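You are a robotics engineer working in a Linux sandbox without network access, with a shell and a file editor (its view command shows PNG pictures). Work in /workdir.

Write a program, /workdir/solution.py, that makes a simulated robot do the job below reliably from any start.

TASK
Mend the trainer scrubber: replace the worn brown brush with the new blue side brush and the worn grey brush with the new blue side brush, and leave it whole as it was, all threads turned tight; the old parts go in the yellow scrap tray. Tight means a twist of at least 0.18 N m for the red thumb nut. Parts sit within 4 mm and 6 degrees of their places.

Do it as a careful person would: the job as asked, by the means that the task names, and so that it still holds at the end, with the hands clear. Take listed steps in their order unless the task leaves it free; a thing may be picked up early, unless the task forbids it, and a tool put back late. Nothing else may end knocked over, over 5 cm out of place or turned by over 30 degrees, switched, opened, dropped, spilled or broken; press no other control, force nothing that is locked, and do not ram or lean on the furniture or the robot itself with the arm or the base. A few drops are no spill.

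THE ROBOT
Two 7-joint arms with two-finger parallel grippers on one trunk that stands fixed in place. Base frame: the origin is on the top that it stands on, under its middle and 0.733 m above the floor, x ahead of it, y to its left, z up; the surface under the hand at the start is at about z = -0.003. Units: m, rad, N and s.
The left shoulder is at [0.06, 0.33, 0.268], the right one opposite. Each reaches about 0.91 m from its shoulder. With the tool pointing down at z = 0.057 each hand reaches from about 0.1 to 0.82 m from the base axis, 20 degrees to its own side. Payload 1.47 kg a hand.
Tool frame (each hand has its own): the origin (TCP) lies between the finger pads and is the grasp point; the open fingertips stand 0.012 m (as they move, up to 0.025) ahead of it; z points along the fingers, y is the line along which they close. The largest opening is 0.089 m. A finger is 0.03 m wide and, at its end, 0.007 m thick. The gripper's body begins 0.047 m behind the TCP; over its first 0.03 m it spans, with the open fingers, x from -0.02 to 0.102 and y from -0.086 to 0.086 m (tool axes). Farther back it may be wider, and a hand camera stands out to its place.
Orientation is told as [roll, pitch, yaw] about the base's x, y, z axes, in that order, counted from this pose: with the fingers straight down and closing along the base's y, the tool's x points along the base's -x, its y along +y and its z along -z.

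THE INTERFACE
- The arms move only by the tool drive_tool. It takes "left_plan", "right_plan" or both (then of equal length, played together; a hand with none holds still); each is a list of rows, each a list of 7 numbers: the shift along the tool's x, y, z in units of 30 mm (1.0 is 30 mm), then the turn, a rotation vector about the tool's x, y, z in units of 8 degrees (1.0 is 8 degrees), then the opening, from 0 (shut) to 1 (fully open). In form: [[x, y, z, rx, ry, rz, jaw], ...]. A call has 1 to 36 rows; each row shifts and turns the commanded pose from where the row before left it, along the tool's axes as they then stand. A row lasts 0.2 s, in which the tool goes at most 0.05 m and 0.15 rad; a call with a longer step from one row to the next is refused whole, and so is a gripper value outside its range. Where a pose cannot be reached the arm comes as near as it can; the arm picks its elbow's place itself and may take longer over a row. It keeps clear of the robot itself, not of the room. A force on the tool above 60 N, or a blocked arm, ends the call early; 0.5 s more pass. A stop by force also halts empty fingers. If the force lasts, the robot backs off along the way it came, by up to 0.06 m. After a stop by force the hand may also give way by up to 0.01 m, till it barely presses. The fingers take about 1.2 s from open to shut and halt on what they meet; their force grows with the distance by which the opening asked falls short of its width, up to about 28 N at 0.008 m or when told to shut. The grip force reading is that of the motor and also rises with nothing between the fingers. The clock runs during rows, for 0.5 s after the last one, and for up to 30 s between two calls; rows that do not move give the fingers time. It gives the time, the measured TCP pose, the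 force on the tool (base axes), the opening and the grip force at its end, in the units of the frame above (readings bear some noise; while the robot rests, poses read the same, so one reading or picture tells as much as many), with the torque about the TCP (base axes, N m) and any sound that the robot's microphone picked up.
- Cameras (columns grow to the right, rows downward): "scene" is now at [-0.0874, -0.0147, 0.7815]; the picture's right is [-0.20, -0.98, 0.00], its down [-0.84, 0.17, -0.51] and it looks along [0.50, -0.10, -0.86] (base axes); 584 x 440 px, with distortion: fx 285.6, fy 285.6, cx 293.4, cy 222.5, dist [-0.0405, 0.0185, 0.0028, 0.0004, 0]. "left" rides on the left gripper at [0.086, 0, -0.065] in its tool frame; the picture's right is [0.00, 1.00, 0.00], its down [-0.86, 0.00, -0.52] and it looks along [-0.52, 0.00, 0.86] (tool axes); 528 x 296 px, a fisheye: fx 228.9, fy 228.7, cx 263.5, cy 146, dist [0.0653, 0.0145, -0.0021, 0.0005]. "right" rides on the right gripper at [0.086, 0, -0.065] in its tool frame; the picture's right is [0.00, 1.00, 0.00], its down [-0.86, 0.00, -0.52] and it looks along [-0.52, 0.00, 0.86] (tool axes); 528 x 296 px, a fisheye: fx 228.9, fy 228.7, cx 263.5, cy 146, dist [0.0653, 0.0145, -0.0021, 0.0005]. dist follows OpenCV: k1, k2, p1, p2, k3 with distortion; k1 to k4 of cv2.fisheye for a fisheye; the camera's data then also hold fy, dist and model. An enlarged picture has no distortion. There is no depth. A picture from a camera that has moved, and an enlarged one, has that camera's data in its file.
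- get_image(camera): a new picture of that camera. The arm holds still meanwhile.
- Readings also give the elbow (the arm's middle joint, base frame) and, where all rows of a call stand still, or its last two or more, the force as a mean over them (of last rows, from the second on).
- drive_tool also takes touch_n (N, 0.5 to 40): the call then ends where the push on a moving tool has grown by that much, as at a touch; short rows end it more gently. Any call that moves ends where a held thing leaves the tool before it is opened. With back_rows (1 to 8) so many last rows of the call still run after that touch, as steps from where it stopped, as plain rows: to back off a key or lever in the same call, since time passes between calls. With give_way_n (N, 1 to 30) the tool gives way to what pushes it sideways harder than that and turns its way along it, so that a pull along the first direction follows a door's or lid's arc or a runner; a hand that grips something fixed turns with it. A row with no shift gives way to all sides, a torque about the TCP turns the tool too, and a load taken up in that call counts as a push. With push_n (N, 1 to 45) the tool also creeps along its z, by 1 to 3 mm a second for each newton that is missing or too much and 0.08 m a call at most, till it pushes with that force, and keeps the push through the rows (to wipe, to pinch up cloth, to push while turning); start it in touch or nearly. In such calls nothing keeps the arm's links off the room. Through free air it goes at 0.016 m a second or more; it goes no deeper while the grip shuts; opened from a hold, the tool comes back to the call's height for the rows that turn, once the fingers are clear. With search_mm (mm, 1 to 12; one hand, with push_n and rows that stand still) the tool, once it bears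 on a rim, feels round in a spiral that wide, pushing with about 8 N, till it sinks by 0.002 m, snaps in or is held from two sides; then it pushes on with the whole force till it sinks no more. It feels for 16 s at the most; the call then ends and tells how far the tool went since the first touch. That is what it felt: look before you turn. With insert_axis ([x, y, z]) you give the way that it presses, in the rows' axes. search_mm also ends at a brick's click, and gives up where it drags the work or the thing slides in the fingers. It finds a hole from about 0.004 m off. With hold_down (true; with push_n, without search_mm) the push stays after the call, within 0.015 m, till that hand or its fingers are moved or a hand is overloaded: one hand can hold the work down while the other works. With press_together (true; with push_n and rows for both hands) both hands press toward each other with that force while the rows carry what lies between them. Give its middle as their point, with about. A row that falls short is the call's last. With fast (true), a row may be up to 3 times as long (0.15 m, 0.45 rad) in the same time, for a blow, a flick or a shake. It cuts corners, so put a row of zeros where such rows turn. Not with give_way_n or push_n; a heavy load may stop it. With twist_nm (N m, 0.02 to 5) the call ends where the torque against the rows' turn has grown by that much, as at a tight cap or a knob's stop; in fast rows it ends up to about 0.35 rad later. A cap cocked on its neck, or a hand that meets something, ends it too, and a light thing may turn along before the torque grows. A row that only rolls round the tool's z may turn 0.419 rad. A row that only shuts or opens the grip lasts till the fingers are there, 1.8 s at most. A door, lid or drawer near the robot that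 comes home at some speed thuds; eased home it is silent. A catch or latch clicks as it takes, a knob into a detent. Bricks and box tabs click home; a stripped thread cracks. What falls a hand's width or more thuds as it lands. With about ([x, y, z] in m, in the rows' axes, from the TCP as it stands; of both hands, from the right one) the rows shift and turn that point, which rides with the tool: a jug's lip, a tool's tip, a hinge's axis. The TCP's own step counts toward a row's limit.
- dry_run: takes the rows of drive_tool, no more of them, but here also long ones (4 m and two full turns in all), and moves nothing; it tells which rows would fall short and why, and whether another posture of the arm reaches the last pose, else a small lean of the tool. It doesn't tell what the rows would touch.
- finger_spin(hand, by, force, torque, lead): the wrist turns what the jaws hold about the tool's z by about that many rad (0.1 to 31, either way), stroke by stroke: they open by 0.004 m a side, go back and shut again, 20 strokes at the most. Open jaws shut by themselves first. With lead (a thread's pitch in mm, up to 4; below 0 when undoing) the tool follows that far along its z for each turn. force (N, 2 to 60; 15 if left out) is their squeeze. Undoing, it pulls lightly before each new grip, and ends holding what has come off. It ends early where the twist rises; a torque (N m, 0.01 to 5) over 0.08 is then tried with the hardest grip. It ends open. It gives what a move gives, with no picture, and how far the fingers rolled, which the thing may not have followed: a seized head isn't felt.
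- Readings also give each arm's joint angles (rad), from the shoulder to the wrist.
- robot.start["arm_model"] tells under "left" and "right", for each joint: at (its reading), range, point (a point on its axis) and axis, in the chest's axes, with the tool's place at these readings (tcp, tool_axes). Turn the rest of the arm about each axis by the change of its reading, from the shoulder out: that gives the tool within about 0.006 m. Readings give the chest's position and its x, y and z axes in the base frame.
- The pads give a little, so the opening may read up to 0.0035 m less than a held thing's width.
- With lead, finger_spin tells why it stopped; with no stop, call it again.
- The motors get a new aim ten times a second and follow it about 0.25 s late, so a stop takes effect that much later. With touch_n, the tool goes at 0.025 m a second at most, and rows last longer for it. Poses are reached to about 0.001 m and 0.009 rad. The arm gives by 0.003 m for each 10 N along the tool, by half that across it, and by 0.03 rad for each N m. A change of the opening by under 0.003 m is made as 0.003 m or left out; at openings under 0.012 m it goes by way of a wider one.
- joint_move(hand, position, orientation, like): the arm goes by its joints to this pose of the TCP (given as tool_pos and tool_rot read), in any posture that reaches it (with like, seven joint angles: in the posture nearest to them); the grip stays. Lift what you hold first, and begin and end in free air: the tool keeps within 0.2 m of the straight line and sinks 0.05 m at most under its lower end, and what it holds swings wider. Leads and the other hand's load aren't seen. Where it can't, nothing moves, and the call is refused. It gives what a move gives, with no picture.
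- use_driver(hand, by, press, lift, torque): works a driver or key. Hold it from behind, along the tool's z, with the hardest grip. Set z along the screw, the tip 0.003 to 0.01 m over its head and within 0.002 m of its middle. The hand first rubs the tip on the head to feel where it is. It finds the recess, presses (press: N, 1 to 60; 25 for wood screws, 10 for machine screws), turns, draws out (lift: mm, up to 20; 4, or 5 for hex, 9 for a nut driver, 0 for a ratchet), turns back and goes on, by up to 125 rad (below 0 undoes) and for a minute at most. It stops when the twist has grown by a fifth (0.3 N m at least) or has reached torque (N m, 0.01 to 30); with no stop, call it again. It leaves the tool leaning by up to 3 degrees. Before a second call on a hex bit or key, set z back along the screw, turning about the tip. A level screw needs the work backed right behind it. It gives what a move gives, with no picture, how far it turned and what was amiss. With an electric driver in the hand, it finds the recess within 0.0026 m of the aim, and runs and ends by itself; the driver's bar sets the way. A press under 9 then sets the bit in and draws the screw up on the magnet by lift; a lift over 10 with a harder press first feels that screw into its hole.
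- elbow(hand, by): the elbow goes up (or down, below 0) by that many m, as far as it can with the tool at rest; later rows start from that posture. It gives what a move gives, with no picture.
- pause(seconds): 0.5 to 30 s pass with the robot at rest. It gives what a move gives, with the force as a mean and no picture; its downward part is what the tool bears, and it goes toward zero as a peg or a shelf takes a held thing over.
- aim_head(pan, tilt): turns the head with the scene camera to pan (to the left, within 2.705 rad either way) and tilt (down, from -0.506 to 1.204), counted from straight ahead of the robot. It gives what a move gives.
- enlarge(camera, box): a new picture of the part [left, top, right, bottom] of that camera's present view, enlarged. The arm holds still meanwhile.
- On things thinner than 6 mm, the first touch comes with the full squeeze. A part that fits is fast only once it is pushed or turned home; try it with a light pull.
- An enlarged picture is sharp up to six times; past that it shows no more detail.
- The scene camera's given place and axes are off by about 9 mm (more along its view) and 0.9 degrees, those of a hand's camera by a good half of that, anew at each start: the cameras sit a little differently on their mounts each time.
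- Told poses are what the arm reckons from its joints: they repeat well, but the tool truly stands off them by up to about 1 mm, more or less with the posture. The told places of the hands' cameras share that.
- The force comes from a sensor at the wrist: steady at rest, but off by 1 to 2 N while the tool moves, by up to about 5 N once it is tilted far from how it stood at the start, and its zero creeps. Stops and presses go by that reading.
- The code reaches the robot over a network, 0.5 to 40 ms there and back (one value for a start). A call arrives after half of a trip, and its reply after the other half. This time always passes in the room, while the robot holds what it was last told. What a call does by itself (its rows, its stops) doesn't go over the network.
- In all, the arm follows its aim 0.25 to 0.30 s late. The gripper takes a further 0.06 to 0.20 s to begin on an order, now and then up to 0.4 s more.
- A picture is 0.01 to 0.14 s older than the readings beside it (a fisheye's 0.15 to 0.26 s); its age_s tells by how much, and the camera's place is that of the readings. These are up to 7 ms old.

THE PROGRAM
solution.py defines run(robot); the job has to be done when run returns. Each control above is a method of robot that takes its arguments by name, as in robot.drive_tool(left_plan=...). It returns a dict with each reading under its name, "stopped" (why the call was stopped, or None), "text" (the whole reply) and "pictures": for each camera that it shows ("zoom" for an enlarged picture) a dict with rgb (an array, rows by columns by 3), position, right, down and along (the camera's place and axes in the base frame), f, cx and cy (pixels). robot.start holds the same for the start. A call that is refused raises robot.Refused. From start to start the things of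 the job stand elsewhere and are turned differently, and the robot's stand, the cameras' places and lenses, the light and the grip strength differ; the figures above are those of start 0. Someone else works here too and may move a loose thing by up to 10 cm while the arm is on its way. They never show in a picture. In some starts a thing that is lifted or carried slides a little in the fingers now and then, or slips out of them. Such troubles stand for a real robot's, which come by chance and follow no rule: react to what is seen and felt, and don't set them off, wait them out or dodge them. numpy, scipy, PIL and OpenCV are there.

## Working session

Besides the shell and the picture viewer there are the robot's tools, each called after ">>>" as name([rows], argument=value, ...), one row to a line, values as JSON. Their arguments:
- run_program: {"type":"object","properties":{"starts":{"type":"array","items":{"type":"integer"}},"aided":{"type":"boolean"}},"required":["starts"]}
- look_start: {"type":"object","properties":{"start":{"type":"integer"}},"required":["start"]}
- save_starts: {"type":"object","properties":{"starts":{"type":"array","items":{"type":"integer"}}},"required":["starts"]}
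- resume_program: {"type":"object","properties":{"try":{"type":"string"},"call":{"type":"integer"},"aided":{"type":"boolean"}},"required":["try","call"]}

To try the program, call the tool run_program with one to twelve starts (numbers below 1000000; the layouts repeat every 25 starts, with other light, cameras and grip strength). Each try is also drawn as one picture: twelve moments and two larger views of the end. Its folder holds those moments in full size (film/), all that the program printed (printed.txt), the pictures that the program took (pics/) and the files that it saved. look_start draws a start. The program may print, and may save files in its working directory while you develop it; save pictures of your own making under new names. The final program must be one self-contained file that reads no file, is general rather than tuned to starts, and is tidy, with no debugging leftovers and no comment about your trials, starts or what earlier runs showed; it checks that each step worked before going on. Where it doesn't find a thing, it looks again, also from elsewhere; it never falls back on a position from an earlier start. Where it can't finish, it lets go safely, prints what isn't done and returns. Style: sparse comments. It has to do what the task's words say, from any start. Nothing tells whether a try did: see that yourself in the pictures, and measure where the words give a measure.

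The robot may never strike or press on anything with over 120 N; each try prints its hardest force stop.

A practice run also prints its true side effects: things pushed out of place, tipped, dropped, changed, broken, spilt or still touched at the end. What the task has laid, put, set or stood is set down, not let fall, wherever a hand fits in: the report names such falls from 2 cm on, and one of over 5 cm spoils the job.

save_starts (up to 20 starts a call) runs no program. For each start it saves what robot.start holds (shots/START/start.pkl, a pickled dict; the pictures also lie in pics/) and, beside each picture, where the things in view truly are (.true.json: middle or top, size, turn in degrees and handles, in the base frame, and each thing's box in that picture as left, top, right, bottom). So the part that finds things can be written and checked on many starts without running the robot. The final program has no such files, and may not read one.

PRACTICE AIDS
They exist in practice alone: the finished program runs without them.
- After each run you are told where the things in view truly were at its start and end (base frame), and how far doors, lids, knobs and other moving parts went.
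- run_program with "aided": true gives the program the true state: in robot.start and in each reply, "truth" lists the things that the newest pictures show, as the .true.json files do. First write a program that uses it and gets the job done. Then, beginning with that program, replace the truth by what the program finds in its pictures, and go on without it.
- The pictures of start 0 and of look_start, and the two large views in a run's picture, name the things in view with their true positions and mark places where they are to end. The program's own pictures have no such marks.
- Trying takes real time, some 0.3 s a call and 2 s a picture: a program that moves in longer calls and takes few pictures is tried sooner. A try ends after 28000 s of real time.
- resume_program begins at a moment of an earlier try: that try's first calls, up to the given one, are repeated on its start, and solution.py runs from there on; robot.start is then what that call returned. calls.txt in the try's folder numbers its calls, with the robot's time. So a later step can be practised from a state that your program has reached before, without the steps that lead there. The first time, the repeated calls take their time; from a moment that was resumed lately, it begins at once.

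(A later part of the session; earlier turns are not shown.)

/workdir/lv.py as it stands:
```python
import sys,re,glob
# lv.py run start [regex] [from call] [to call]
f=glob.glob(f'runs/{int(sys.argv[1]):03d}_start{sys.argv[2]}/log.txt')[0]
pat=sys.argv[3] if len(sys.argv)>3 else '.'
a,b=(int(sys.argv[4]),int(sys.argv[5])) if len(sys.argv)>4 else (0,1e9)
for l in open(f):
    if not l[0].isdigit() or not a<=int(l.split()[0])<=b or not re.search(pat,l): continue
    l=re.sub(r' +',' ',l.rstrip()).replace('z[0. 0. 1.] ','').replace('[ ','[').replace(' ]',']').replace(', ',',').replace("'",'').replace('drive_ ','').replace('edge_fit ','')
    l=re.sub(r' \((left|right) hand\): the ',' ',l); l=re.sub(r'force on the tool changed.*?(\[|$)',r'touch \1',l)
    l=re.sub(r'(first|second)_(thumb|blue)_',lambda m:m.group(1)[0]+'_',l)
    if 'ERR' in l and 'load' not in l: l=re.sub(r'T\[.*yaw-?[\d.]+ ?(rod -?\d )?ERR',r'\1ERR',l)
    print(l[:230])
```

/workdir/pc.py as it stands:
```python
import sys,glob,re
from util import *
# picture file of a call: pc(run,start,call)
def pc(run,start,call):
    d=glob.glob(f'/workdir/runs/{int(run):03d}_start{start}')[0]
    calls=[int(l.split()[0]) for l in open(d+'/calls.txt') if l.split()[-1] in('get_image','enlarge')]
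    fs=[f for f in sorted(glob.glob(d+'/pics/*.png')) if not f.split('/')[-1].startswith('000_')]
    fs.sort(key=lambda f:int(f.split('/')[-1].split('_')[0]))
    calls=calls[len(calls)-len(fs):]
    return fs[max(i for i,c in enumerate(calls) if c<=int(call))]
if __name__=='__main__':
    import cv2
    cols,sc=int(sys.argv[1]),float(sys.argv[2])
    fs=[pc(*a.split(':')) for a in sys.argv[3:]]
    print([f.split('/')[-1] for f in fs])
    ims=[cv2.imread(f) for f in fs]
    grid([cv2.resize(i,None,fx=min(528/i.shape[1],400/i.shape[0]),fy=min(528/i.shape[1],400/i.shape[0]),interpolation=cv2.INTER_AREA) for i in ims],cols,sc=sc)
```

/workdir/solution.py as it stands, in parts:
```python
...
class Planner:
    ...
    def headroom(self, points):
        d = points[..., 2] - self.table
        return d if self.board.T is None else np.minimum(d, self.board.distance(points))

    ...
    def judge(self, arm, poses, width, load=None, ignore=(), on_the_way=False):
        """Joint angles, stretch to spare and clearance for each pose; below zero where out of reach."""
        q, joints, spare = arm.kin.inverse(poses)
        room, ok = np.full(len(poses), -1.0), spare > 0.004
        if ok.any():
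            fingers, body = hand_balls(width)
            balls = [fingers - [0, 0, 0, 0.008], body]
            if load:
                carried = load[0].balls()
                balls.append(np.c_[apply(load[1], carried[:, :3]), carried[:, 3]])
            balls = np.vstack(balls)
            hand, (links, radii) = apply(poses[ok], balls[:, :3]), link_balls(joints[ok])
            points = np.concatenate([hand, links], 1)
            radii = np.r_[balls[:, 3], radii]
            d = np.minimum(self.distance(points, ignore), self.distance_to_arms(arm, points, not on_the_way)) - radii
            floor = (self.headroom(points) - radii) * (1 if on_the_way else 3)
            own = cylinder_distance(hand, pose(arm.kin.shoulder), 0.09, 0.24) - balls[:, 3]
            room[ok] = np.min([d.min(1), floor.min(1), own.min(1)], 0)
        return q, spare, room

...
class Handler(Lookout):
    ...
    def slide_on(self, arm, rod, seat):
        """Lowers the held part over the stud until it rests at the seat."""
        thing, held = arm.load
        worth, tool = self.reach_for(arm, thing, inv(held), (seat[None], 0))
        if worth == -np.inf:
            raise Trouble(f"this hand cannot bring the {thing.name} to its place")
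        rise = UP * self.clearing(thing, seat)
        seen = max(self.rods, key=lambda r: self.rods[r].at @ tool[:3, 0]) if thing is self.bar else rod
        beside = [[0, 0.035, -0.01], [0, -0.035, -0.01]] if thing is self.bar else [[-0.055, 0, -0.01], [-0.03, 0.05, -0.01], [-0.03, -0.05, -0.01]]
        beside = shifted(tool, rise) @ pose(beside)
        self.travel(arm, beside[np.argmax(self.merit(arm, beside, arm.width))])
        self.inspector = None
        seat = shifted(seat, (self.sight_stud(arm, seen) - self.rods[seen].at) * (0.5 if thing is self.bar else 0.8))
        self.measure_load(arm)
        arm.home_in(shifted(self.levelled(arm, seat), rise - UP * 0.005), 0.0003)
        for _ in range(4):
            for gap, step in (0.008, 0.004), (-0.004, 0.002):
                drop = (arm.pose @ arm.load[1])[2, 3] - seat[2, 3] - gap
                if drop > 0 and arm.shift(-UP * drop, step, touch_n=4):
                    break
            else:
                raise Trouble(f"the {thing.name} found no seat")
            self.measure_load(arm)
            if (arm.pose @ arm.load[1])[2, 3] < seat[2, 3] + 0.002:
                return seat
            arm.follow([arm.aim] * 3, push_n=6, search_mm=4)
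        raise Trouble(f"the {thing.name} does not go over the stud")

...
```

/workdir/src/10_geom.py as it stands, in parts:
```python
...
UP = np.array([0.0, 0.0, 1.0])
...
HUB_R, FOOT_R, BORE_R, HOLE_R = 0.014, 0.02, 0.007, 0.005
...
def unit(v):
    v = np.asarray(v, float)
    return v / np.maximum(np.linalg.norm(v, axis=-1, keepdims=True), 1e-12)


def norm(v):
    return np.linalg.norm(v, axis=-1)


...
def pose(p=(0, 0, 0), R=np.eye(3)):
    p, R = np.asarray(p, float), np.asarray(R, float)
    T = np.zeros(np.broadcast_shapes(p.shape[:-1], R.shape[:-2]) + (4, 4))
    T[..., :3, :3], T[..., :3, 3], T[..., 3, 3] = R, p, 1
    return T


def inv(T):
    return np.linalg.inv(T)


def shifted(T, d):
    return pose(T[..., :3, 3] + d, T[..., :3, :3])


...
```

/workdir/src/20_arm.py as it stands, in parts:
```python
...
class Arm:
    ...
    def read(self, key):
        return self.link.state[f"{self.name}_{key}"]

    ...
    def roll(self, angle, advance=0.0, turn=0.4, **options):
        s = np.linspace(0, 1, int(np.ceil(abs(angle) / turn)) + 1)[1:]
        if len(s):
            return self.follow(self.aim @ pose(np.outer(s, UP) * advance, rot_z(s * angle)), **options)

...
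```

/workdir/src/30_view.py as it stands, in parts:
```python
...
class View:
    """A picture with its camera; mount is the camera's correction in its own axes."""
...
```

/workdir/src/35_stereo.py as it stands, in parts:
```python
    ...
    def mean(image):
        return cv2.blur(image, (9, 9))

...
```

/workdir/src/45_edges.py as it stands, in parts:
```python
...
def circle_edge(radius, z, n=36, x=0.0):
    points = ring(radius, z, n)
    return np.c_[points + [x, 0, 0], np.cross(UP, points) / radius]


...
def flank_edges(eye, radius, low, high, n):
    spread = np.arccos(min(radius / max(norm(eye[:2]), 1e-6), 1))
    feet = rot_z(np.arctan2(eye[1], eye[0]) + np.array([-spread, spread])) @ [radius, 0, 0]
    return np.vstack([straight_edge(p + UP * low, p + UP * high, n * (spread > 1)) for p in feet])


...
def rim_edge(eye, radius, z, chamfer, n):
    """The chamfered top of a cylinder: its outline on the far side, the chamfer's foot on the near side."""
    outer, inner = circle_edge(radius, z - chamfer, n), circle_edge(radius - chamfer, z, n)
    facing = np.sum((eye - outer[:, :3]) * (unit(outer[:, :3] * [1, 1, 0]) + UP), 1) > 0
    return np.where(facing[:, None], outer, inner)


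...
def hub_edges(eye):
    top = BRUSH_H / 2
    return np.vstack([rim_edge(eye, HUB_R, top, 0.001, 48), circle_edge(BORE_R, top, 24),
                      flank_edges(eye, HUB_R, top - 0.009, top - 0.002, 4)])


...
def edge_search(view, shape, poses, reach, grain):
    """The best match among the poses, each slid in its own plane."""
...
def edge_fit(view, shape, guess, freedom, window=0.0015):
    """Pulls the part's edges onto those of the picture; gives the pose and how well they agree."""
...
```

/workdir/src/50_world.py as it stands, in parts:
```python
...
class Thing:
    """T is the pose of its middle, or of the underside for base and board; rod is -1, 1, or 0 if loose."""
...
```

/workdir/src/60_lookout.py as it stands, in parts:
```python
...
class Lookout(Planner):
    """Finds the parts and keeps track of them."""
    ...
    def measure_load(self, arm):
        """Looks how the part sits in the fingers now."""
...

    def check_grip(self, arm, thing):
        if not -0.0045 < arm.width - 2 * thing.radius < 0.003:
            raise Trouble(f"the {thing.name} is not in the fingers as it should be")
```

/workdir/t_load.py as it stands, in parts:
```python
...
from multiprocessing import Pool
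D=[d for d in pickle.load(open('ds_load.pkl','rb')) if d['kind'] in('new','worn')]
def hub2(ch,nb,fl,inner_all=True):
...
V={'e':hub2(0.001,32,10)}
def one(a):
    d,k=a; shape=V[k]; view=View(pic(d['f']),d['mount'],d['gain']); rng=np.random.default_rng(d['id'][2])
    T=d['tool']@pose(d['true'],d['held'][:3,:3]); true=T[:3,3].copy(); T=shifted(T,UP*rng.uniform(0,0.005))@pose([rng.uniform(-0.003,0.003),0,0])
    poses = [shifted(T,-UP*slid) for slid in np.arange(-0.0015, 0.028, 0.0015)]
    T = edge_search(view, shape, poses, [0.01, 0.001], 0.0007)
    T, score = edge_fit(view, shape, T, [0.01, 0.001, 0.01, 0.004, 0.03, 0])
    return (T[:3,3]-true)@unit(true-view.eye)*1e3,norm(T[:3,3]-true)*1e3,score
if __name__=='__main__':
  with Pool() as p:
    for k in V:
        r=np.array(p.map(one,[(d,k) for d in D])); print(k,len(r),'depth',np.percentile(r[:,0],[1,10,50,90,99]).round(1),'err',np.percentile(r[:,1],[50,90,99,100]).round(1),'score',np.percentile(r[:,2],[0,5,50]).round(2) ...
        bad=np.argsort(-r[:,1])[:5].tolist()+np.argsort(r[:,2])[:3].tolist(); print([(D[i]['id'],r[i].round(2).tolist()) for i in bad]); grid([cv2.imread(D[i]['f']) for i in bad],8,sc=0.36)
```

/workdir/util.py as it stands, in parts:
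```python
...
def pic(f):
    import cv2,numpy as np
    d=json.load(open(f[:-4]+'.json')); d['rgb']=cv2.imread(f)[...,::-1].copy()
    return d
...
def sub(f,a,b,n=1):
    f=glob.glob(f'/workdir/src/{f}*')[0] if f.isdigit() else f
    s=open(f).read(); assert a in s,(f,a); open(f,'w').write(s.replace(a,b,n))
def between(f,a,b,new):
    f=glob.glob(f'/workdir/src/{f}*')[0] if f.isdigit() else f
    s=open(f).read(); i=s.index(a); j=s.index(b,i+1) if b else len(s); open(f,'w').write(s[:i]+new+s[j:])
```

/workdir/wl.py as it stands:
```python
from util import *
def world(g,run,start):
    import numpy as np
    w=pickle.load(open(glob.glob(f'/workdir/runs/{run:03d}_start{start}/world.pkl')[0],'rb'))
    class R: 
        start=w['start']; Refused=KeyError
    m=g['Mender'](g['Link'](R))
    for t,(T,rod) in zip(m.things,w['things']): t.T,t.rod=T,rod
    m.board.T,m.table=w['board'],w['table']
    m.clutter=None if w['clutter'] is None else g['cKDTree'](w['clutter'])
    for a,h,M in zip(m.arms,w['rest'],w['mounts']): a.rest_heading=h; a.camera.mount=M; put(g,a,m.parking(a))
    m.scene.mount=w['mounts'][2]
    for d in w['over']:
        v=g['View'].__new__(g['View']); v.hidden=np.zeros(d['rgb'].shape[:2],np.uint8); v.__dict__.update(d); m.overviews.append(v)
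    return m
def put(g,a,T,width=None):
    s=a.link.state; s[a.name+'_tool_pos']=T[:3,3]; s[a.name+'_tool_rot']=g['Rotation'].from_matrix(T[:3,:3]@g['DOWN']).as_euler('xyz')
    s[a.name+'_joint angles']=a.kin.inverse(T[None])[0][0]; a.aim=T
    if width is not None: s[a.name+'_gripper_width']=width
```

View /workdir/pics/m.png

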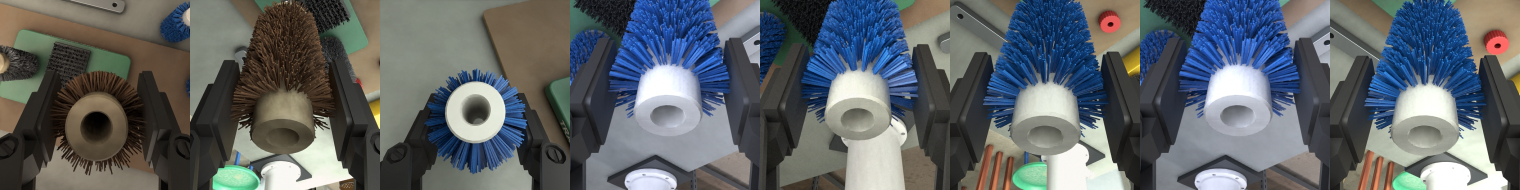

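```bash
cd /workdir && python - <<'EOF'
from util import *
sub('45','''    """The chamfered top of a cylinder: its outline on the far side, the chamfer's foot on the near side."""''','''    """The chamfered top of a cylinder; seen aslant, the far side shows one edge and the near side two."""''')
sub('45','    return np.where(facing[:, None], outer, inner)','    return np.vstack([outer[facing], inner[~facing | np.roll(~facing, n // 2)]])')
sub('45','''circle_edge(BORE_R, top, 24),
                      flank_edges(eye, HUB_R, top - 0.009, top - 0.002, 4)])''','''circle_edge(BORE_R, top, 32),
                      flank_edges(eye, HUB_R, top - 0.009, top - 0.002, 8)])''')
between('60','''        T = edge_search(view, shape, poses, [0.01, 0.001], 0.0007)''','''    def check_grip''','''        freedom = np.array([0.001, 0.001, 0.001, 0.004, 0.03 if thing.kind != "nut" else 0.015, 0.005 * is_bar])
        stayed = edge_fit(view, shape, T, freedom, 0.0007)
        slid = edge_fit(view, shape, edge_search(view, shape, poses, [0.01, 0.001], 0.0007), freedom * [9, 1, 9, 1, 1, 1])
        T, score = slid if slid[1] > stayed[1] + 0.05 else stayed
        if score > 0.3:
            arm.load = thing, inv(arm.pose) @ T
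        return score > 0.3

''')
s=open('t_load.py').read()
a=s.index('def one(a)')
s=s[:a].replace("if d['kind'] in('new','worn')","")+'''
def one(a):
    d,k=a; view=View(pic(d['f']),d['mount'],d['gain']); rng=np.random.default_rng(d['id'][2])
    T=d['tool']@pose(d['true'],d['held'][:3,:3]); true=T[:3,3].copy(); T=shifted(T,UP*rng.uniform(0,0.007)*k)@pose([rng.uniform(-0.004,0.004)*k,0,0])
    from types import SimpleNamespace as N
    arm=N(load=(Thing(d['kind'],''),inv(d['tool'])@T),pose=d['tool'],camera=N(expect=lambda:view,wide=lambda:view,zoom=lambda *a:view))
    ok=Lookout.measure_load(N(check_grip=lambda *a:0,bar=arm.load[0] if d['kind']=='bar' else None),arm); T=arm.pose@arm.load[1]
    return (T[:3,3]-true)@unit(true-view.eye)*1e3,norm(T[:3,3]-true)*1e3,ok
if __name__=='__main__':
  with Pool() as p:
    for k in (0.15,1):
      for kinds in (('new','worn'),('nut',),('bar',)):
        r=np.array(p.map(one,[(d,k) for d in D if d['kind'] in kinds])); print(k,kinds,len(r),'depth',np.percentile(r[:,0],[1,10,50,90,99]).round(1),'err',np.percentile(r[:,1],[50,90,99,100]).round(1),'ok',r[:,2].mean())
'''
open('t_load.py','w').write(s)
EOF
python t_load.py
```

```text
0.15 ('new', 'worn') 229 depth [-1.6 -0.9 -0.3  0.6  3.9] err [0.8 1.6 4.1 7.5] ok 0.9912663755458515
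0.15 ('nut',) 167 depth [-0.8 -0.5  0.   1.1  2.3] err [0.7 1.8 2.4 3.1] ok 1.0
0.15 ('bar',) 75 depth [-1.1 -0.6 -0.   1.2  2.9] err [1.  2.  3.3 3.6] ok 1.0
1 ('new', 'worn') 229 depth [-1.9 -1.1 -0.1  0.8  3.6] err [1.  1.8 4.  7.4] ok 1.0
1 ('nut',) 167 depth [-0.9 -0.2  0.8  1.8  2.8] err [1.2 2.1 3.2 4.6] ok 1.0
1 ('bar',) 75 depth [-3.7 -1.   0.3  1.3  3. ] err [1.3 2.1 4.1 5.4] ok 1.0
```

```bash
cd /workdir && python - <<'EOF'
from util import *
sub('50','''            floor = (self.headroom(points) - radii) * (1 if on_the_way else 3)
''','''            height = self.headroom(points)
            floor = height - radii if on_the_way else np.where(height > 0.0075, 3 * (height - radii), 0)
''')
sub('70','(0.008, 0.004), (-0.004, 0.002)','(0.008, 0.004), (-0.01, 0.002)')
EOF
cat src/*.py exp/dbg.py > solution.py; python -c "import solution"; rm -f log.txt
```

```text
(no output)
```

>>> run_program(starts=[30,46,31,34,35,36,37,38,40,41,43,47], aided=true)

```text
start 30: the program ran to its end; ended at 591 s after 376 calls; force stops 0; side effects: none; picture: runs/018_start30/film.png
truly, at the start (base frame, m): trainer scrubber base middle [0.281, -0.183, 0.084], turned -40.0 degrees; silver tie bar middle [0.281, -0.183, 0.138], turned -40.0 degrees; blue side brush middle [-0.003, -0.171, 0.024], turned -32.0 degrees; blue side brush middle [0.411, -0.259, 0.06], turned 160.0 degrees; red thumb nut middle [0.226, -0.137, 0.156], turned -84.0 degrees; red thumb nut middle [0.336, -0.229, 0.154], turned -40.0 degrees; worn brown brush middle [0.226, -0.137, 0.078], turned -40.0 degrees; worn grey brush middle [0.336, -0.229, 0.078], turned -40.0 degrees; scrap tray top [0.558, -0.402, 0.001], turned -34.0 degrees; scrubber leaflet middle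 [0.533, -0.032, 0.13], turned -39.0 degrees; scrubber work board middle [0.28, -0.169, 0.003], turned -40.0 degrees
truly, at the end (base frame, m): trainer scrubber base middle [0.281, -0.183, 0.084], turned -40.0 degrees; silver tie bar middle [0.179, 0.134, 0.005], turned -40.0 degrees; blue side brush middle [-0.003, -0.171, 0.024], turned -32.0 degrees; blue side brush middle [0.226, -0.137, 0.078], turned -155.0 degrees; red thumb nut middle [0.154, -0.024, 0.018], turned 110.0 degrees; red thumb nut middle [0.395, -0.358, 0.018], turned 169.0 degrees; worn brown brush middle [0.53, -0.444, 0.052], turned -110.0 degrees; worn grey brush middle [0.586, -0.362, 0.052], turned -50.0 degrees; scrap tray top [0.558, -0.402, 0.001], turned -34.0 degrees
Stopped: there is no clear way for the right arm. Not done: fit the second blue brush; put the tie bar back; screw the first thumb nut on tight; screw the second thumb nut on tight.

start 46: the program ran to its end; ended at 971 s after 611 calls; force stops 0; side effects: none; picture: runs/018_start46/film.png
truly, at the start (base frame, m): trainer scrubber base middle [0.471, -0.031, 0.081], turned -6.0 degrees; silver tie bar middle [0.471, -0.031, 0.135], turned -6.0 degrees; blue side brush middle [0.243, -0.095, 0.057], turned 52.0 degrees; blue side brush middle [0.351, -0.203, 0.022], turned -2.0 degrees; red thumb nut middle [0.399, -0.024, 0.152], turned 22.0 degrees; red thumb nut middle [0.543, -0.039, 0.151], turned -6.0 degrees; worn brown brush middle [0.399, -0.024, 0.075], turned -6.0 degrees; worn grey brush middle [0.543, -0.039, 0.075], turned -6.0 degrees; scrap tray top [0.848, -0.053, -0.001], turned 1.0 degrees
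truly, at the end (base frame, m): trainer scrubber base middle [0.472, -0.032, 0.081], turned -6.0 degrees; silver tie bar middle [0.473, -0.032, 0.135], turned 174.0 degrees; blue side brush middle [0.401, -0.024, 0.075], turned 74.0 degrees; blue side brush middle [0.544, -0.039, 0.075], turned 55.0 degrees; red thumb nut middle [0.4, -0.025, 0.151], turned 106.0 degrees; red thumb nut middle [0.543, -0.039, 0.151], turned -94.0 degrees; worn brown brush middle [0.827, -0.104, 0.049], turned -74.0 degrees; worn grey brush middle [0.826, -0.005, 0.049], turned -14.0 degrees; scrap tray top [0.848, -0.053, -0.001], turned 1.0 degrees; scrubber leaflet middle [0.605, 0.238, 0.127], turned -6.0 degrees
The scrubber is mended.

start 31: the program ran to its end; ended at 644 s after 445 calls; force stops 0; side effects: none; picture: runs/018_start31/film.png
truly, at the start (base frame, m): trainer scrubber base middle [0.515, -0.064, 0.081], turned 174.0 degrees; silver tie bar middle [0.515, -0.064, 0.135], turned 174.0 degrees; blue side brush middle [0.73, 0.015, 0.057], turned 48.0 degrees; blue side brush middle [0.703, -0.138, 0.057], turned 174.0 degrees; red thumb nut middle [0.587, -0.071, 0.152], turned 48.0 degrees; red thumb nut middle [0.443, -0.056, 0.152], turned -151.0 degrees; worn brown brush middle [0.587, -0.071, 0.075], turned 174.0 degrees; worn grey brush middle [0.443, -0.056, 0.075], turned 174.0 degrees; scrap tray top [0.161, -0.055, -0.002], turned 179.0 degrees; scrubber leaflet middle [0.471, -0.333, 0.127], turned 176.0 degrees; scrubber work board middle [0.524, -0.075, 0.0], turned 174.0 degrees; yellow scrap tray middle [0.161, -0.055, 0.014], turned 179.0 degrees
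truly, at the end (base frame, m): trainer scrubber base middle [0.515, -0.064, 0.081], turned 174.0 degrees; silver tie bar middle [0.472, 0.103, 0.002], turned 174.0 degrees; blue side brush middle [0.586, -0.071, 0.075], turned 63.0 degrees; blue side brush middle [0.444, -0.057, 0.075], turned -172.0 degrees; red thumb nut middle [0.321, -0.002, 0.015], turned 125.0 degrees; red thumb nut middle [0.311, -0.101, 0.015], turned -83.0 degrees; worn brown brush middle [0.163, -0.004, 0.049], turned -135.0 degrees; worn grey brush middle [0.158, -0.105, 0.049], turned 148.0 degrees; scrap tray top [0.161, -0.055, -0.002], turned 179.0 degrees; scrubber leaflet middle [0.471, -0.333, 0.127], turned 176.0 degrees
Stopped: no hand gets at the tie bar. Not done: put the tie bar back; screw the first thumb nut on tight; screw the second thumb nut on tight.

start 34: the program ran to its end; ended at 650 s after 450 calls; force stops 0; side effects: none; picture: runs/018_start34/film.png
truly, at the start (base frame, m): trainer scrubber base middle [0.495, -0.01, 0.078], turned 179.0 degrees; silver tie bar middle [0.495, -0.01, 0.132], turned 179.0 degrees; blue side brush middle [0.743, 0.083, 0.054], turned 69.0 degrees; blue side brush middle [0.676, -0.029, 0.054], turned 156.0 degrees; red thumb nut middle [0.567, -0.012, 0.148], turned 179.0 degrees; red thumb nut middle [0.423, -0.009, 0.15], turned -49.0 degrees; worn brown brush middle [0.567, -0.012, 0.072], turned 179.0 degrees; worn grey brush middle [0.423, -0.009, 0.072], turned 179.0 degrees; scrap tray top [0.154, -0.027, -0.004], turned 178.0 degrees; scrubber work board middle [0.505, -0.02, -0.002], turned 179.0 degrees; yellow scrap tray middle [0.154, -0.027, 0.012], turned 178.0 degrees
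truly, at the end (base frame, m): trainer scrubber base middle [0.496, -0.01, 0.078], turned 179.0 degrees; silver tie bar middle [0.42, 0.151, -0.001], turned 179.0 degrees; blue side brush middle [0.424, -0.01, 0.072], turned 58.0 degrees; blue side brush middle [0.568, -0.011, 0.072], turned 157.0 degrees; red thumb nut middle [0.393, -0.169, 0.0], turned 87.0 degrees; red thumb nut middle [0.493, -0.189, 0.0], turned 141.0 degrees; worn brown brush middle [0.153, -0.075, 0.046], turned 134.0 degrees; worn grey brush middle [0.155, 0.023, 0.046], turned -151.0 degrees; scrap tray top [0.154, -0.027, -0.004], turned 178.0 degrees
Stopped: no hand gets at the tie bar. Not done: put the tie bar back; screw the first thumb nut on tight; screw the second thumb nut on tight.

start 35: the simulator could not run this start; take another

start 36: the program ran to its end; ended at 948 s after 586 calls; force stops 0; side effects: none; picture: runs/018_start36/film.png
truly, at the start (base frame, m): trainer scrubber base middle [0.498, -0.042, 0.08], turned -6.0 degrees; silver tie bar middle [0.498, -0.042, 0.134], turned -6.0 degrees; blue side brush middle [0.29, -0.121, 0.056], turned -18.0 degrees; blue side brush middle [0.31, 0.034, 0.056], turned -6.0 degrees; red thumb nut middle [0.426, -0.034, 0.151], turned 35.0 degrees; red thumb nut middle [0.569, -0.05, 0.151], turned 25.0 degrees; worn brown brush middle [0.426, -0.034, 0.074], turned -6.0 degrees; worn grey brush middle [0.569, -0.05, 0.074], turned -6.0 degrees; scrap tray top [0.883, -0.068, -0.003], turned 12.0 degrees; scrubber leaflet middle [0.626, 0.22, 0.126], turned -12.0 degrees; scrubber work board middle [0.489, -0.031, -0.001], turned -6.0 degrees
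truly, at the end (base frame, m): trainer scrubber base middle [0.497, -0.046, 0.08], turned -5.0 degrees; silver tie bar middle [0.497, -0.046, 0.134], turned -5.0 degrees; blue side brush middle [0.425, -0.039, 0.074], turned -24.0 degrees; blue side brush middle [0.569, -0.052, 0.074], turned -59.0 degrees; red thumb nut middle [0.425, -0.039, 0.15], turned 75.0 degrees; red thumb nut middle [0.569, -0.052, 0.15], turned 71.0 degrees; worn brown brush middle [0.873, -0.121, 0.048], turned 27.0 degrees; worn grey brush middle [0.847, -0.025, 0.048], turned -93.0 degrees; scrap tray top [0.883, -0.068, -0.003], turned 12.0 degrees
The scrubber is mended.

start 37: the program ran to its end; ended at 1803 s after 1472 calls; force stops 0; side effects: none; picture: runs/018_start37/film.png
truly, at the start (base frame, m): trainer scrubber base middle [0.282, 0.156, 0.077], turned -89.0 degrees; silver tie bar middle [0.282, 0.156, 0.131], turned -89.0 degrees; blue side brush middle [0.234, 0.35, 0.053], turned -89.0 degrees; blue side brush middle [0.369, 0.37, 0.053], turned -14.0 degrees; red thumb nut middle [0.281, 0.228, 0.147], turned -89.0 degrees; red thumb nut middle [0.283, 0.084, 0.147], turned -89.0 degrees; worn brown brush middle [0.281, 0.228, 0.071], turned -89.0 degrees; worn grey brush middle [0.283, 0.084, 0.071], turned -89.0 degrees; scrap tray top [0.328, -0.239, -0.005], turned -104.0 degrees; scrubber leaflet middle [0.562, 0.065, 0.123], turned -86.0 degrees
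truly, at the end (base frame, m): trainer scrubber base middle [0.281, 0.155, 0.077], turned -89.0 degrees; silver tie bar middle [0.121, 0.073, -0.002], turned -89.0 degrees; blue side brush middle [0.086, -0.128, 0.041], turned -142.0 degrees; blue side brush middle [0.369, 0.37, 0.053], turned -14.0 degrees; red thumb nut middle [0.346, -0.044, 0.011], turned 173.0 degrees; red thumb nut middle [0.285, -0.006, 0.011], turned 164.0 degrees; worn brown brush middle [0.377, -0.249, 0.045], turned -133.0 degrees; worn grey brush middle [0.283, 0.083, 0.071], turned -89.0 degrees; scrap tray top [0.328, -0.239, -0.005], turned -104.0 degrees
Stopped: the first blue brush could not be picked up. Not done: fit the first blue brush; put the worn grey brush in the tray; fit the second blue brush; put the tie bar back; screw the first thumb nut on tight; screw the second thumb nut on tight.

start 38: the program ran to its end; ended at 948 s after 566 calls; force stops 0; side effects: none; picture: runs/018_start38/film.png
truly, at the start (base frame, m): trainer scrubber base middle [0.498, 0.07, 0.085], turned 7.0 degrees; silver tie bar middle [0.498, 0.07, 0.139], turned 7.0 degrees; blue side brush middle [0.291, -0.039, 0.061], turned -87.0 degrees; blue side brush middle [0.342, 0.048, 0.061], turned -102.0 degrees; red thumb nut middle [0.427, 0.061, 0.155], turned 7.0 degrees; red thumb nut middle [0.57, 0.078, 0.155], turned 7.0 degrees; worn brown brush middle [0.427, 0.061, 0.079], turned 7.0 degrees; worn grey brush middle [0.57, 0.078, 0.079], turned 7.0 degrees; scrap tray top [0.877, 0.113, 0.003], turned 18.0 degrees; scrubber leaflet middle [0.446, 0.37, 0.131], turned 7.0 degrees; scrubber work board middle [0.487, 0.078, 0.005], turned 7.0 degrees
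truly, at the end (base frame, m): trainer scrubber base middle [0.495, 0.069, 0.085], turned 7.0 degrees; silver tie bar middle [0.496, 0.068, 0.139], turned 7.0 degrees; blue side brush middle [0.566, 0.078, 0.079], turned -41.0 degrees; blue side brush middle [0.423, 0.06, 0.079], turned -14.0 degrees; red thumb nut middle [0.423, 0.061, 0.155], turned -100.0 degrees; red thumb nut middle [0.566, 0.078, 0.155], turned -80.0 degrees; worn brown brush middle [0.842, 0.153, 0.053], turned -13.0 degrees; worn grey brush middle [0.872, 0.056, 0.053], turned -26.0 degrees; scrap tray top [0.877, 0.113, 0.003], turned 18.0 degrees; scrubber leaflet middle [0.446, 0.37, 0.131], turned 7.0 degrees
The scrubber is mended.

start 40: the program ran to its end; ended at 645 s after 427 calls; force stops 0; side effects: none; picture: runs/018_start40/film.png
truly, at the start (base frame, m): trainer scrubber base middle [0.466, 0.042, 0.081], turned 5.0 degrees; silver tie bar middle [0.466, 0.042, 0.135], turned 5.0 degrees; blue side brush middle [0.229, -0.068, 0.057], turned 112.0 degrees; blue side brush middle [0.268, 0.035, 0.057], turned -75.0 degrees; red thumb nut middle [0.394, 0.037, 0.151], turned 5.0 degrees; red thumb nut middle [0.538, 0.048, 0.153], turned -118.0 degrees; worn brown brush middle [0.394, 0.037, 0.075], turned 5.0 degrees; worn grey brush middle [0.538, 0.048, 0.075], turned 5.0 degrees; scrap tray top [0.826, 0.112, -0.002], turned 19.0 degrees; scrubber work board middle [0.455, 0.051, 0.0], turned 5.0 degrees; scrubber leaflet middle [0.49, 0.489, 0.119], turned -1.0 degrees
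truly, at the end (base frame, m): trainer scrubber base middle [0.464, 0.043, 0.081], turned 4.0 degrees; silver tie bar middle [0.442, -0.122, 0.002], turned 5.0 degrees; blue side brush middle [0.393, 0.038, 0.075], turned 142.0 degrees; blue side brush middle [0.536, 0.049, 0.075], turned -54.0 degrees; red thumb nut middle [0.395, 0.195, 0.003], turned -134.0 degrees; red thumb nut middle [0.496, 0.204, 0.003], turned 151.0 degrees; worn brown brush middle [0.81, 0.159, 0.049], turned 79.0 degrees; worn grey brush middle [0.841, 0.065, 0.049], turned -41.0 degrees; scrap tray top [0.826, 0.112, -0.002], turned 19.0 degrees; scrubber leaflet middle [0.49, 0.49, 0.119], turned -1.0 degrees
Stopped: no hand gets at the tie bar. Not done: put the tie bar back; screw the first thumb nut on tight; screw the second thumb nut on tight.

start 41: the program ran to its end; ended at 667 s after 458 calls; force stops 0; side effects: none; picture: runs/018_start41/film.png
truly, at the start (base frame, m): trainer scrubber base middle [0.487, 0.014, 0.086], turned 1.0 degrees; silver tie bar middle [0.487, 0.014, 0.14], turned 1.0 degrees; blue side brush middle [0.278, -0.128, 0.05], turned -127.0 degrees; blue side brush middle [0.319, 0.034, 0.062], turned -173.0 degrees; red thumb nut middle [0.415, 0.013, 0.159], turned -49.0 degrees; red thumb nut middle [0.559, 0.016, 0.157], turned 153.0 degrees; worn brown brush middle [0.415, 0.013, 0.08], turned 1.0 degrees; worn grey brush middle [0.559, 0.016, 0.08], turned 1.0 degrees; scrap tray top [0.877, 0.03, 0.004], turned -20.0 degrees; scrubber leaflet middle [0.534, 0.305, 0.133], turned 0.0 degrees; scrubber work board middle [0.477, 0.024, 0.006], turned 1.0 degrees
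truly, at the end (base frame, m): trainer scrubber base middle [0.488, 0.014, 0.086], turned 1.0 degrees; silver tie bar middle [0.488, 0.014, 0.14], turned 1.0 degrees; blue side brush middle [0.56, 0.015, 0.08], turned -81.0 degrees; blue side brush middle [0.416, 0.012, 0.08], turned -169.0 degrees; red thumb nut middle [0.168, 0.007, 0.008], turned 84.0 degrees; red thumb nut middle [0.333, -0.228, 0.008], turned 61.0 degrees; worn brown brush middle [0.839, -0.01, 0.054], turned 115.0 degrees; worn grey brush middle [0.874, 0.083, 0.054], turned 85.0 degrees; scrap tray top [0.877, 0.03, 0.004], turned -20.0 degrees; scrubber leaflet middle [0.534, 0.305, 0.133], turned 0.0 degrees
Stopped: no hand gets at the first thumb nut. Not done: screw the first thumb nut on tight; screw the second thumb nut on tight.

start 43: the program ran to its end; ended at 765 s after 506 calls; force stops 0; side effects: none; picture: runs/018_start43/film.png
truly, at the start (base frame, m): trainer scrubber base middle [0.465, 0.018, 0.077], turned 0.0 degrees; silver tie bar middle [0.465, 0.018, 0.131], turned 0.0 degrees; blue side brush middle [0.249, -0.122, 0.041], turned 116.0 degrees; blue side brush middle [0.468, -0.076, 0.053], turned -72.0 degrees; red thumb nut middle [0.393, 0.018, 0.147], turned 0.0 degrees; red thumb nut middle [0.537, 0.018, 0.149], turned -72.0 degrees; worn brown brush middle [0.393, 0.018, 0.071], turned 0.0 degrees; worn grey brush middle [0.537, 0.018, 0.071], turned 0.0 degrees; scrap tray top [0.835, 0.001, -0.005], turned -13.0 degrees; scrubber leaflet middle [0.55, 0.295, 0.123], turned -5.0 degrees; scrubber work board middle [0.455, 0.028, -0.003], turned 0.0 degrees
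truly, at the end (base frame, m): trainer scrubber base middle [0.465, 0.018, 0.077], turned 0.0 degrees; silver tie bar middle [0.465, 0.018, 0.131], turned 180.0 degrees; blue side brush middle [0.393, 0.018, 0.071], turned 147.0 degrees; blue side brush middle [0.537, 0.018, 0.071], turned -36.0 degrees; red thumb nut middle [0.265, 0.019, 0.011], turned -83.0 degrees; red thumb nut middle [0.29, 0.047, 0.011], turned 173.0 degrees; worn brown brush middle [0.823, -0.047, 0.045], turned 32.0 degrees; worn grey brush middle [0.824, 0.054, 0.045], turned 47.0 degrees; scrap tray top [0.835, 0.001, -0.005], turned -13.0 degrees; scrubber leaflet middle [0.55, 0.295, 0.123], turned -5.0 degrees
Stopped: the hand met something on its way down to the first thumb nut. Not done: screw the first thumb nut on tight; screw the second thumb nut on tight.

start 47: the program ran to its end; ended at 928 s after 587 calls; force stops 0; side effects: none; picture: runs/018_start47/film.png
truly, at the start (base frame, m): trainer scrubber base middle [0.356, 0.121, 0.08], turned -95.0 degrees; silver tie bar middle [0.356, 0.121, 0.134], turned -95.0 degrees; blue side brush middle [0.336, 0.371, 0.056], turned 81.0 degrees; blue side brush middle [0.398, 0.276, 0.056], turned -78.0 degrees; red thumb nut middle [0.362, 0.193, 0.15], turned -95.0 degrees; red thumb nut middle [0.349, 0.05, 0.15], turned -95.0 degrees; worn brown brush middle [0.362, 0.193, 0.074], turned -95.0 degrees; worn grey brush middle [0.349, 0.05, 0.074], turned -95.0 degrees; scrap tray top [0.348, -0.266, -0.003], turned -89.0 degrees; scrubber work board middle [0.367, 0.13, -0.001], turned -95.0 degrees
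truly, at the end (base frame, m): trainer scrubber base middle [0.356, 0.122, 0.08], turned -95.0 degrees; silver tie bar middle [0.356, 0.122, 0.134], turned -95.0 degrees; blue side brush middle [0.363, 0.194, 0.074], turned 100.0 degrees; blue side brush middle [0.35, 0.051, 0.074], turned -172.0 degrees; red thumb nut middle [0.363, 0.194, 0.15], turned -174.0 degrees; red thumb nut middle [0.35, 0.051, 0.15], turned 175.0 degrees; worn brown brush middle [0.297, -0.264, 0.048], turned 165.0 degrees; worn grey brush middle [0.398, -0.266, 0.048], turned -135.0 degrees; scrap tray top [0.348, -0.266, -0.003], turned -89.0 degrees
The scrubber is mended.
```

```bash
cd /workdir && python - <<'EOF'
from util import *
sub('50','''            height = self.headroom(points)
            floor = height - radii if on_the_way else np.where(height > 0.0075, 3 * (height - radii), 0)
''','''            height, aslant = self.headroom(points), poses[ok, 2, 2:3] > -0.99
            floor = height - radii if on_the_way else np.where(height > 0.0075 * aslant, 3 * (height - radii), 0)
''')
EOF
python lv.py 18 30 'travel|< plan' 340 352 | cut -c1-190 | head -4; echo;  python lv.py 18 37 '< plan|> set_down|!!' 300 400 | cut -c1-170 | head -7; echo; python lv.py 18 43 '> set_down|!! [^fu]|< measure = .*nut|> pick_up.*nut|> search' 140 470 | cut -c1-150 | head -22
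```

```text
352 526s < plan = (right,T[0.004 0. 0.01] z[-1. 0. -0.] yaw180.0,T[-0.0096 -0.1781 0.029] z[0.219 -0.138 -0.966] yaw-122.3)
352 526s > travel right T[-0.0271 -0.167 0.1063] z[0.219 -0.138 -0.966] yaw-122.3

309 480s > set_down left T[0.0866 -0.1284 0.0412] z[-0. -0. 1.] yaw15.9
321 492s < plan = (left,T[0. 0. 0.032] z[-0.259 0. -0.966] yaw180.0,T[0.0872 -0.1284 0.0736] z[-0.25 -0.073 -0.965] yaw-164.2)
333 506s > set_down left T[0.0866 -0.1284 0.0412] z[-0. -0. 1.] yaw15.9
345 519s < plan = (left,T[0. 0. 0.032] z[-0.259 0. -0.966] yaw180.0,T[0.0862 -0.1277 0.0737] z[-0.252 -0.072 -0.965] yaw-164.1)
356 533s > set_down left T[0.0866 -0.1284 0.0412] yaw15.9
368 545s < plan = (left,T[0. 0. 0.032] z[-0.259 0. -0.966] yaw180.0,T[0.0865 -0.1289 0.0739] z[-0.251 -0.073 -0.965] yaw-164.1)
378 559s > set_down left T[0.0866 -0.1284 0.0412] z[-0. -0. 1.] yaw15.9

147 233s > set_down left T[0.265 0.0195 0.0115] yaw119.7
204 324s !! SOUND [heard: thud]
204 324s !! travel a part slipped out of the left hand
204 324s !! set_aside a part slipped out of the left hand
211 332s > search s_nut
256 392s > set_down right T[0.1453 0.0027 -0.0015] z[-0. 0. 1.] yaw-90.6
289 440s > set_down right T[0.8239 -0.0472 0.0455] z[-0. -0. 1.] yaw-133.0
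354 546s > set_down left T[0.8246 0.0545 0.0455] z[0. -0. 1.] yaw152.0
431 649s > pick_up f_nut left T[0. 0. 0.0181] z[0. 0. -1.] yaw180.0 T[0.2648 0.0191 0.0285] z[-0. -0. -1.] yaw-60.3
436 658s !! pick_up the hand met something on its way down to the first thumb nut
436 658s !! screw_on the hand met something on its way down to the first thumb nut
444 668s > pick_up f_nut left T[0. 0. 0.0181] z[0. 0. -1.] yaw180.0 T[0.2647 0.0195 0.0282] z[-0. -0. -1.] yaw-60.3
449 678s !! pick_up the hand met something on its way down to the first thumb nut
449 678s !! screw_on the hand met something on its way down to the first thumb nut
456 687s > pick_up f_nut left T[0. 0. 0.0181] z[0. 0. -1.] yaw180.0 T[0.2649 0.0192 0.0285] z[-0. -0. -1.] yaw-60.3
461 697s !! pick_up the hand met something on its way down to the first thumb nut
461 697s !! screw_on the hand met something on its way down to the first thumb nut
468 706s > pick_up f_nut left T[0. 0. 0.0181] z[0. 0. -1.] yaw180.0 T[0.2649 0.0194 0.0283] z[-0. -0. -1.] yaw-60.3
```

```bash
cd /workdir && python lv.py 18 43 'measure \w* ?=|look_at \[' 211 222 | cut -c1-170 | head -5; grep -h 'measure .*nut' runs/018_start43/log.txt | grep '<' | grep -v load | head -3 | cut -c1-170;  python lv.py 18 43 'touch' 436 436 | cut -c1-170; python lv.py 18 37 'plan|> set_down|!!|travel' 290 310 | cut -c1-170 | head -7; python lv.py 18 30 'travel|elbow|joint' 335 356 | cut -c1-150 | head -6; python pc.py 2 0.9 18:43:433 18:37:319
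```

```text
211 332s > look_at [0.2581 0.0186 0.031] 0.22
216 338s < measure = False rod 0 ERR nut [-6.9 -0.4 136.5] yaw 82.7 tilt 0/0.0
216 338s > look_at [0.537 0.0179 0.031] 0.22
220 342s < measure = False rod 0 ERR nut [249. -29.1 136.5] yaw -173.3 tilt 0/0.0
159 244s      < measure  = True T[0.2648 0.0191 0.0104] z[0. 0. 1.] yaw119.7 rod 0 ERR nut [-0.2  0.1 -0.6] yaw -157.3 tilt 0/0.0
216 338s   < measure  = False T[0.2581 0.0186 0.1475] z[0. 0. 1.] yaw-0.3 rod 0 ERR nut [ -6.9  -0.4 136.5] yaw 82.7 tilt 0/0.0
220 342s   < measure  = False T[0.537  0.0179 0.1475] z[0. 0. 1.] yaw-0.3 rod 0 ERR nut [249.  -29.1 136.5] yaw -173.3 tilt 0/0.0
436 658s . l {touch_n: 4} [0.2645,0.0184,0.0419] F [-0.1,-0.3,1.9] T [0.07,0.02,0.01] w 0.0521 j [-0.293,-0.084] row 6 touch 
295 449s > plan f_brush (arr(1,4,4),0) True
295 449s > plan f_brush (arr(15,4,4),arr(15,))
295 449s < plan = (left,T[0. 0. 0.032] z[-0.259 0. -0.966] yaw180.0,T[0.234 0.3501 0.0857] z[-0.099 -0.235 -0.967] yaw-114.1)
295 449s > travel left T[0.2418 0.3689 0.163] z[-0.099 -0.235 -0.967] yaw-114.1
295 449s > travel right T[0.4301 -0.33 0.468] z[0. 0. -1.] yaw-0.0 0.005
306 467s > travel left T[0.0871 -0.1277 0.1031] z[-0.246 -0.072 -0.967] yaw-164.1
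309 480s > set_down left T[0.0866 -0.1284 0.0412] z[-0. -0. 1.] yaw15.9
338 508s > travel right T[0.5872 -0.3608 0.149] z[-0.006 -0.001 -1.] yaw10.5
352 526s > travel right T[-0.0271 -0.167 0.1063] z[0.219 -0.138 -0.966] yaw-122.3
355 540s . elbow r {hand: right,by: 0.06712238372592637} [-0.0275,-0.1671,0.1051] F [0.0,-0.1,-0.3] T [0.02,-0.01,0.0] w 0.0845 j [0.291,-2.066]
['477_zoom.png', '358_zoom.png']
```

View /workdir/pics/m.png

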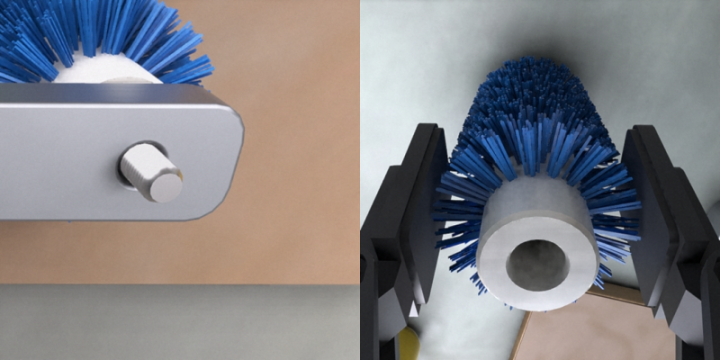

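```bash
cd /workdir && python lv.py 18 43 '< measure|look_at \[|edges' 212 240 | cut -c1-130 | head -12; echo; python lv.py 18 30 'travel|touch|< measure|!! [^fp]' 357 372 | cut -c1-170 | head -9; grep -c . runs/018_start43/calls.txt; grep -n 'get_im\|enl' runs/018_start43/calls.txt | sed -n '38,44p' | tr '\n' ' '; ls runs/018_start43/pics/*.png | wc -l;  grep -c 'get_im\|enl' runs/018_start43/calls.txt; ls runs/018_start43/pics/ | grep png | sed -n '38,52p' | tr '\n' ' '
```

```text
214 338s < nut_edges = (T[0.2656 0.0077 0.1543] yaw-0.3,0.04505)
216 338s < measure = False rod 0 ERR nut [-6.9 -0.4 136.5] yaw 82.7 tilt 0/0.0
216 338s > look_at [0.537 0.0179 0.031] 0.22
219 342s < nut_edges = (T[0.5464 0.0131 0.1496] yaw-0.3,0.12)
220 342s < measure = False rod 0 ERR nut [249. -29.1 136.5] yaw -173.3 tilt 0/0.0
230 354s > look_at [0.5874 0.3315 0.031] 0.17
235 361s < nut_edges = (T[0.6181 0.3572 -0.011] yaw11.9,0.3854)
236 361s < nut_edges = (T[0.4816 0.3835 0.0084] yaw8.7,0.42)
237 361s < measure = True rod 0 ERR nut [142. 280.9 60.7] yaw -8.4 tilt 0/90.0

358 542s < measure = True rod 0 ERR new [0.1 0.9 -0.4] yaw 89.6 tilt 90/90.0
362 548s . r {touch_n: 4} [-0.009,-0.1793,0.0277] F [0.2,-0.1,0.2] T [0.02,0.03,0.01] w 0.0845 j [0.335,-2.037]
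364 551s . r {touch_n: 10} [-0.0089,-0.1794,0.0522] F [0.3,-0.3,-1.5] T [0.02,0.03,0.0] w 0.0555 j [0.3,-2.072]
364 551s < measure_load = False T[-0.01 0. 0.004] z[1. 0. -0.] yaw180.0ERR new [0.3 -0.5 24.3] yaw 178.2 tilt 90/89.7
364 551s > travel right T[0.2818 0.1787 0.0594] z[0. 0. -1.] yaw145.6
364 551s > travel left T[0.3655 0.1209 0.5481] z[0. 0. -1.] yaw-34.4 0.005
365 553s !! travel there is no clear way for the right arm
365 553s !! set_aside there is no clear way for the right arm
366 556s > travel right T[0.2818 0.1787 0.0594] z[0. 0. -1.] yaw145.6
506
159:159 244.4 s enlarge 162:162 249.1 s enlarge 165:165 252.7 s enlarge 203:203 319.6 s enlarge 209:209 331.8 s enlarge 210:210 332.6 s enlarge 211:211 332.6 s enlarge 137
134
172_zoom.png 177_zoom.png 182_zoom.png 188_zoom.png 191_zoom.png 194_zoom.png 236_zoom.png 243_zoom.png 244_zoom.png 245_zoom.png 248_zoom.png 249_left.png 250_zoom.png 254_zoom.png 255_left.png 
```

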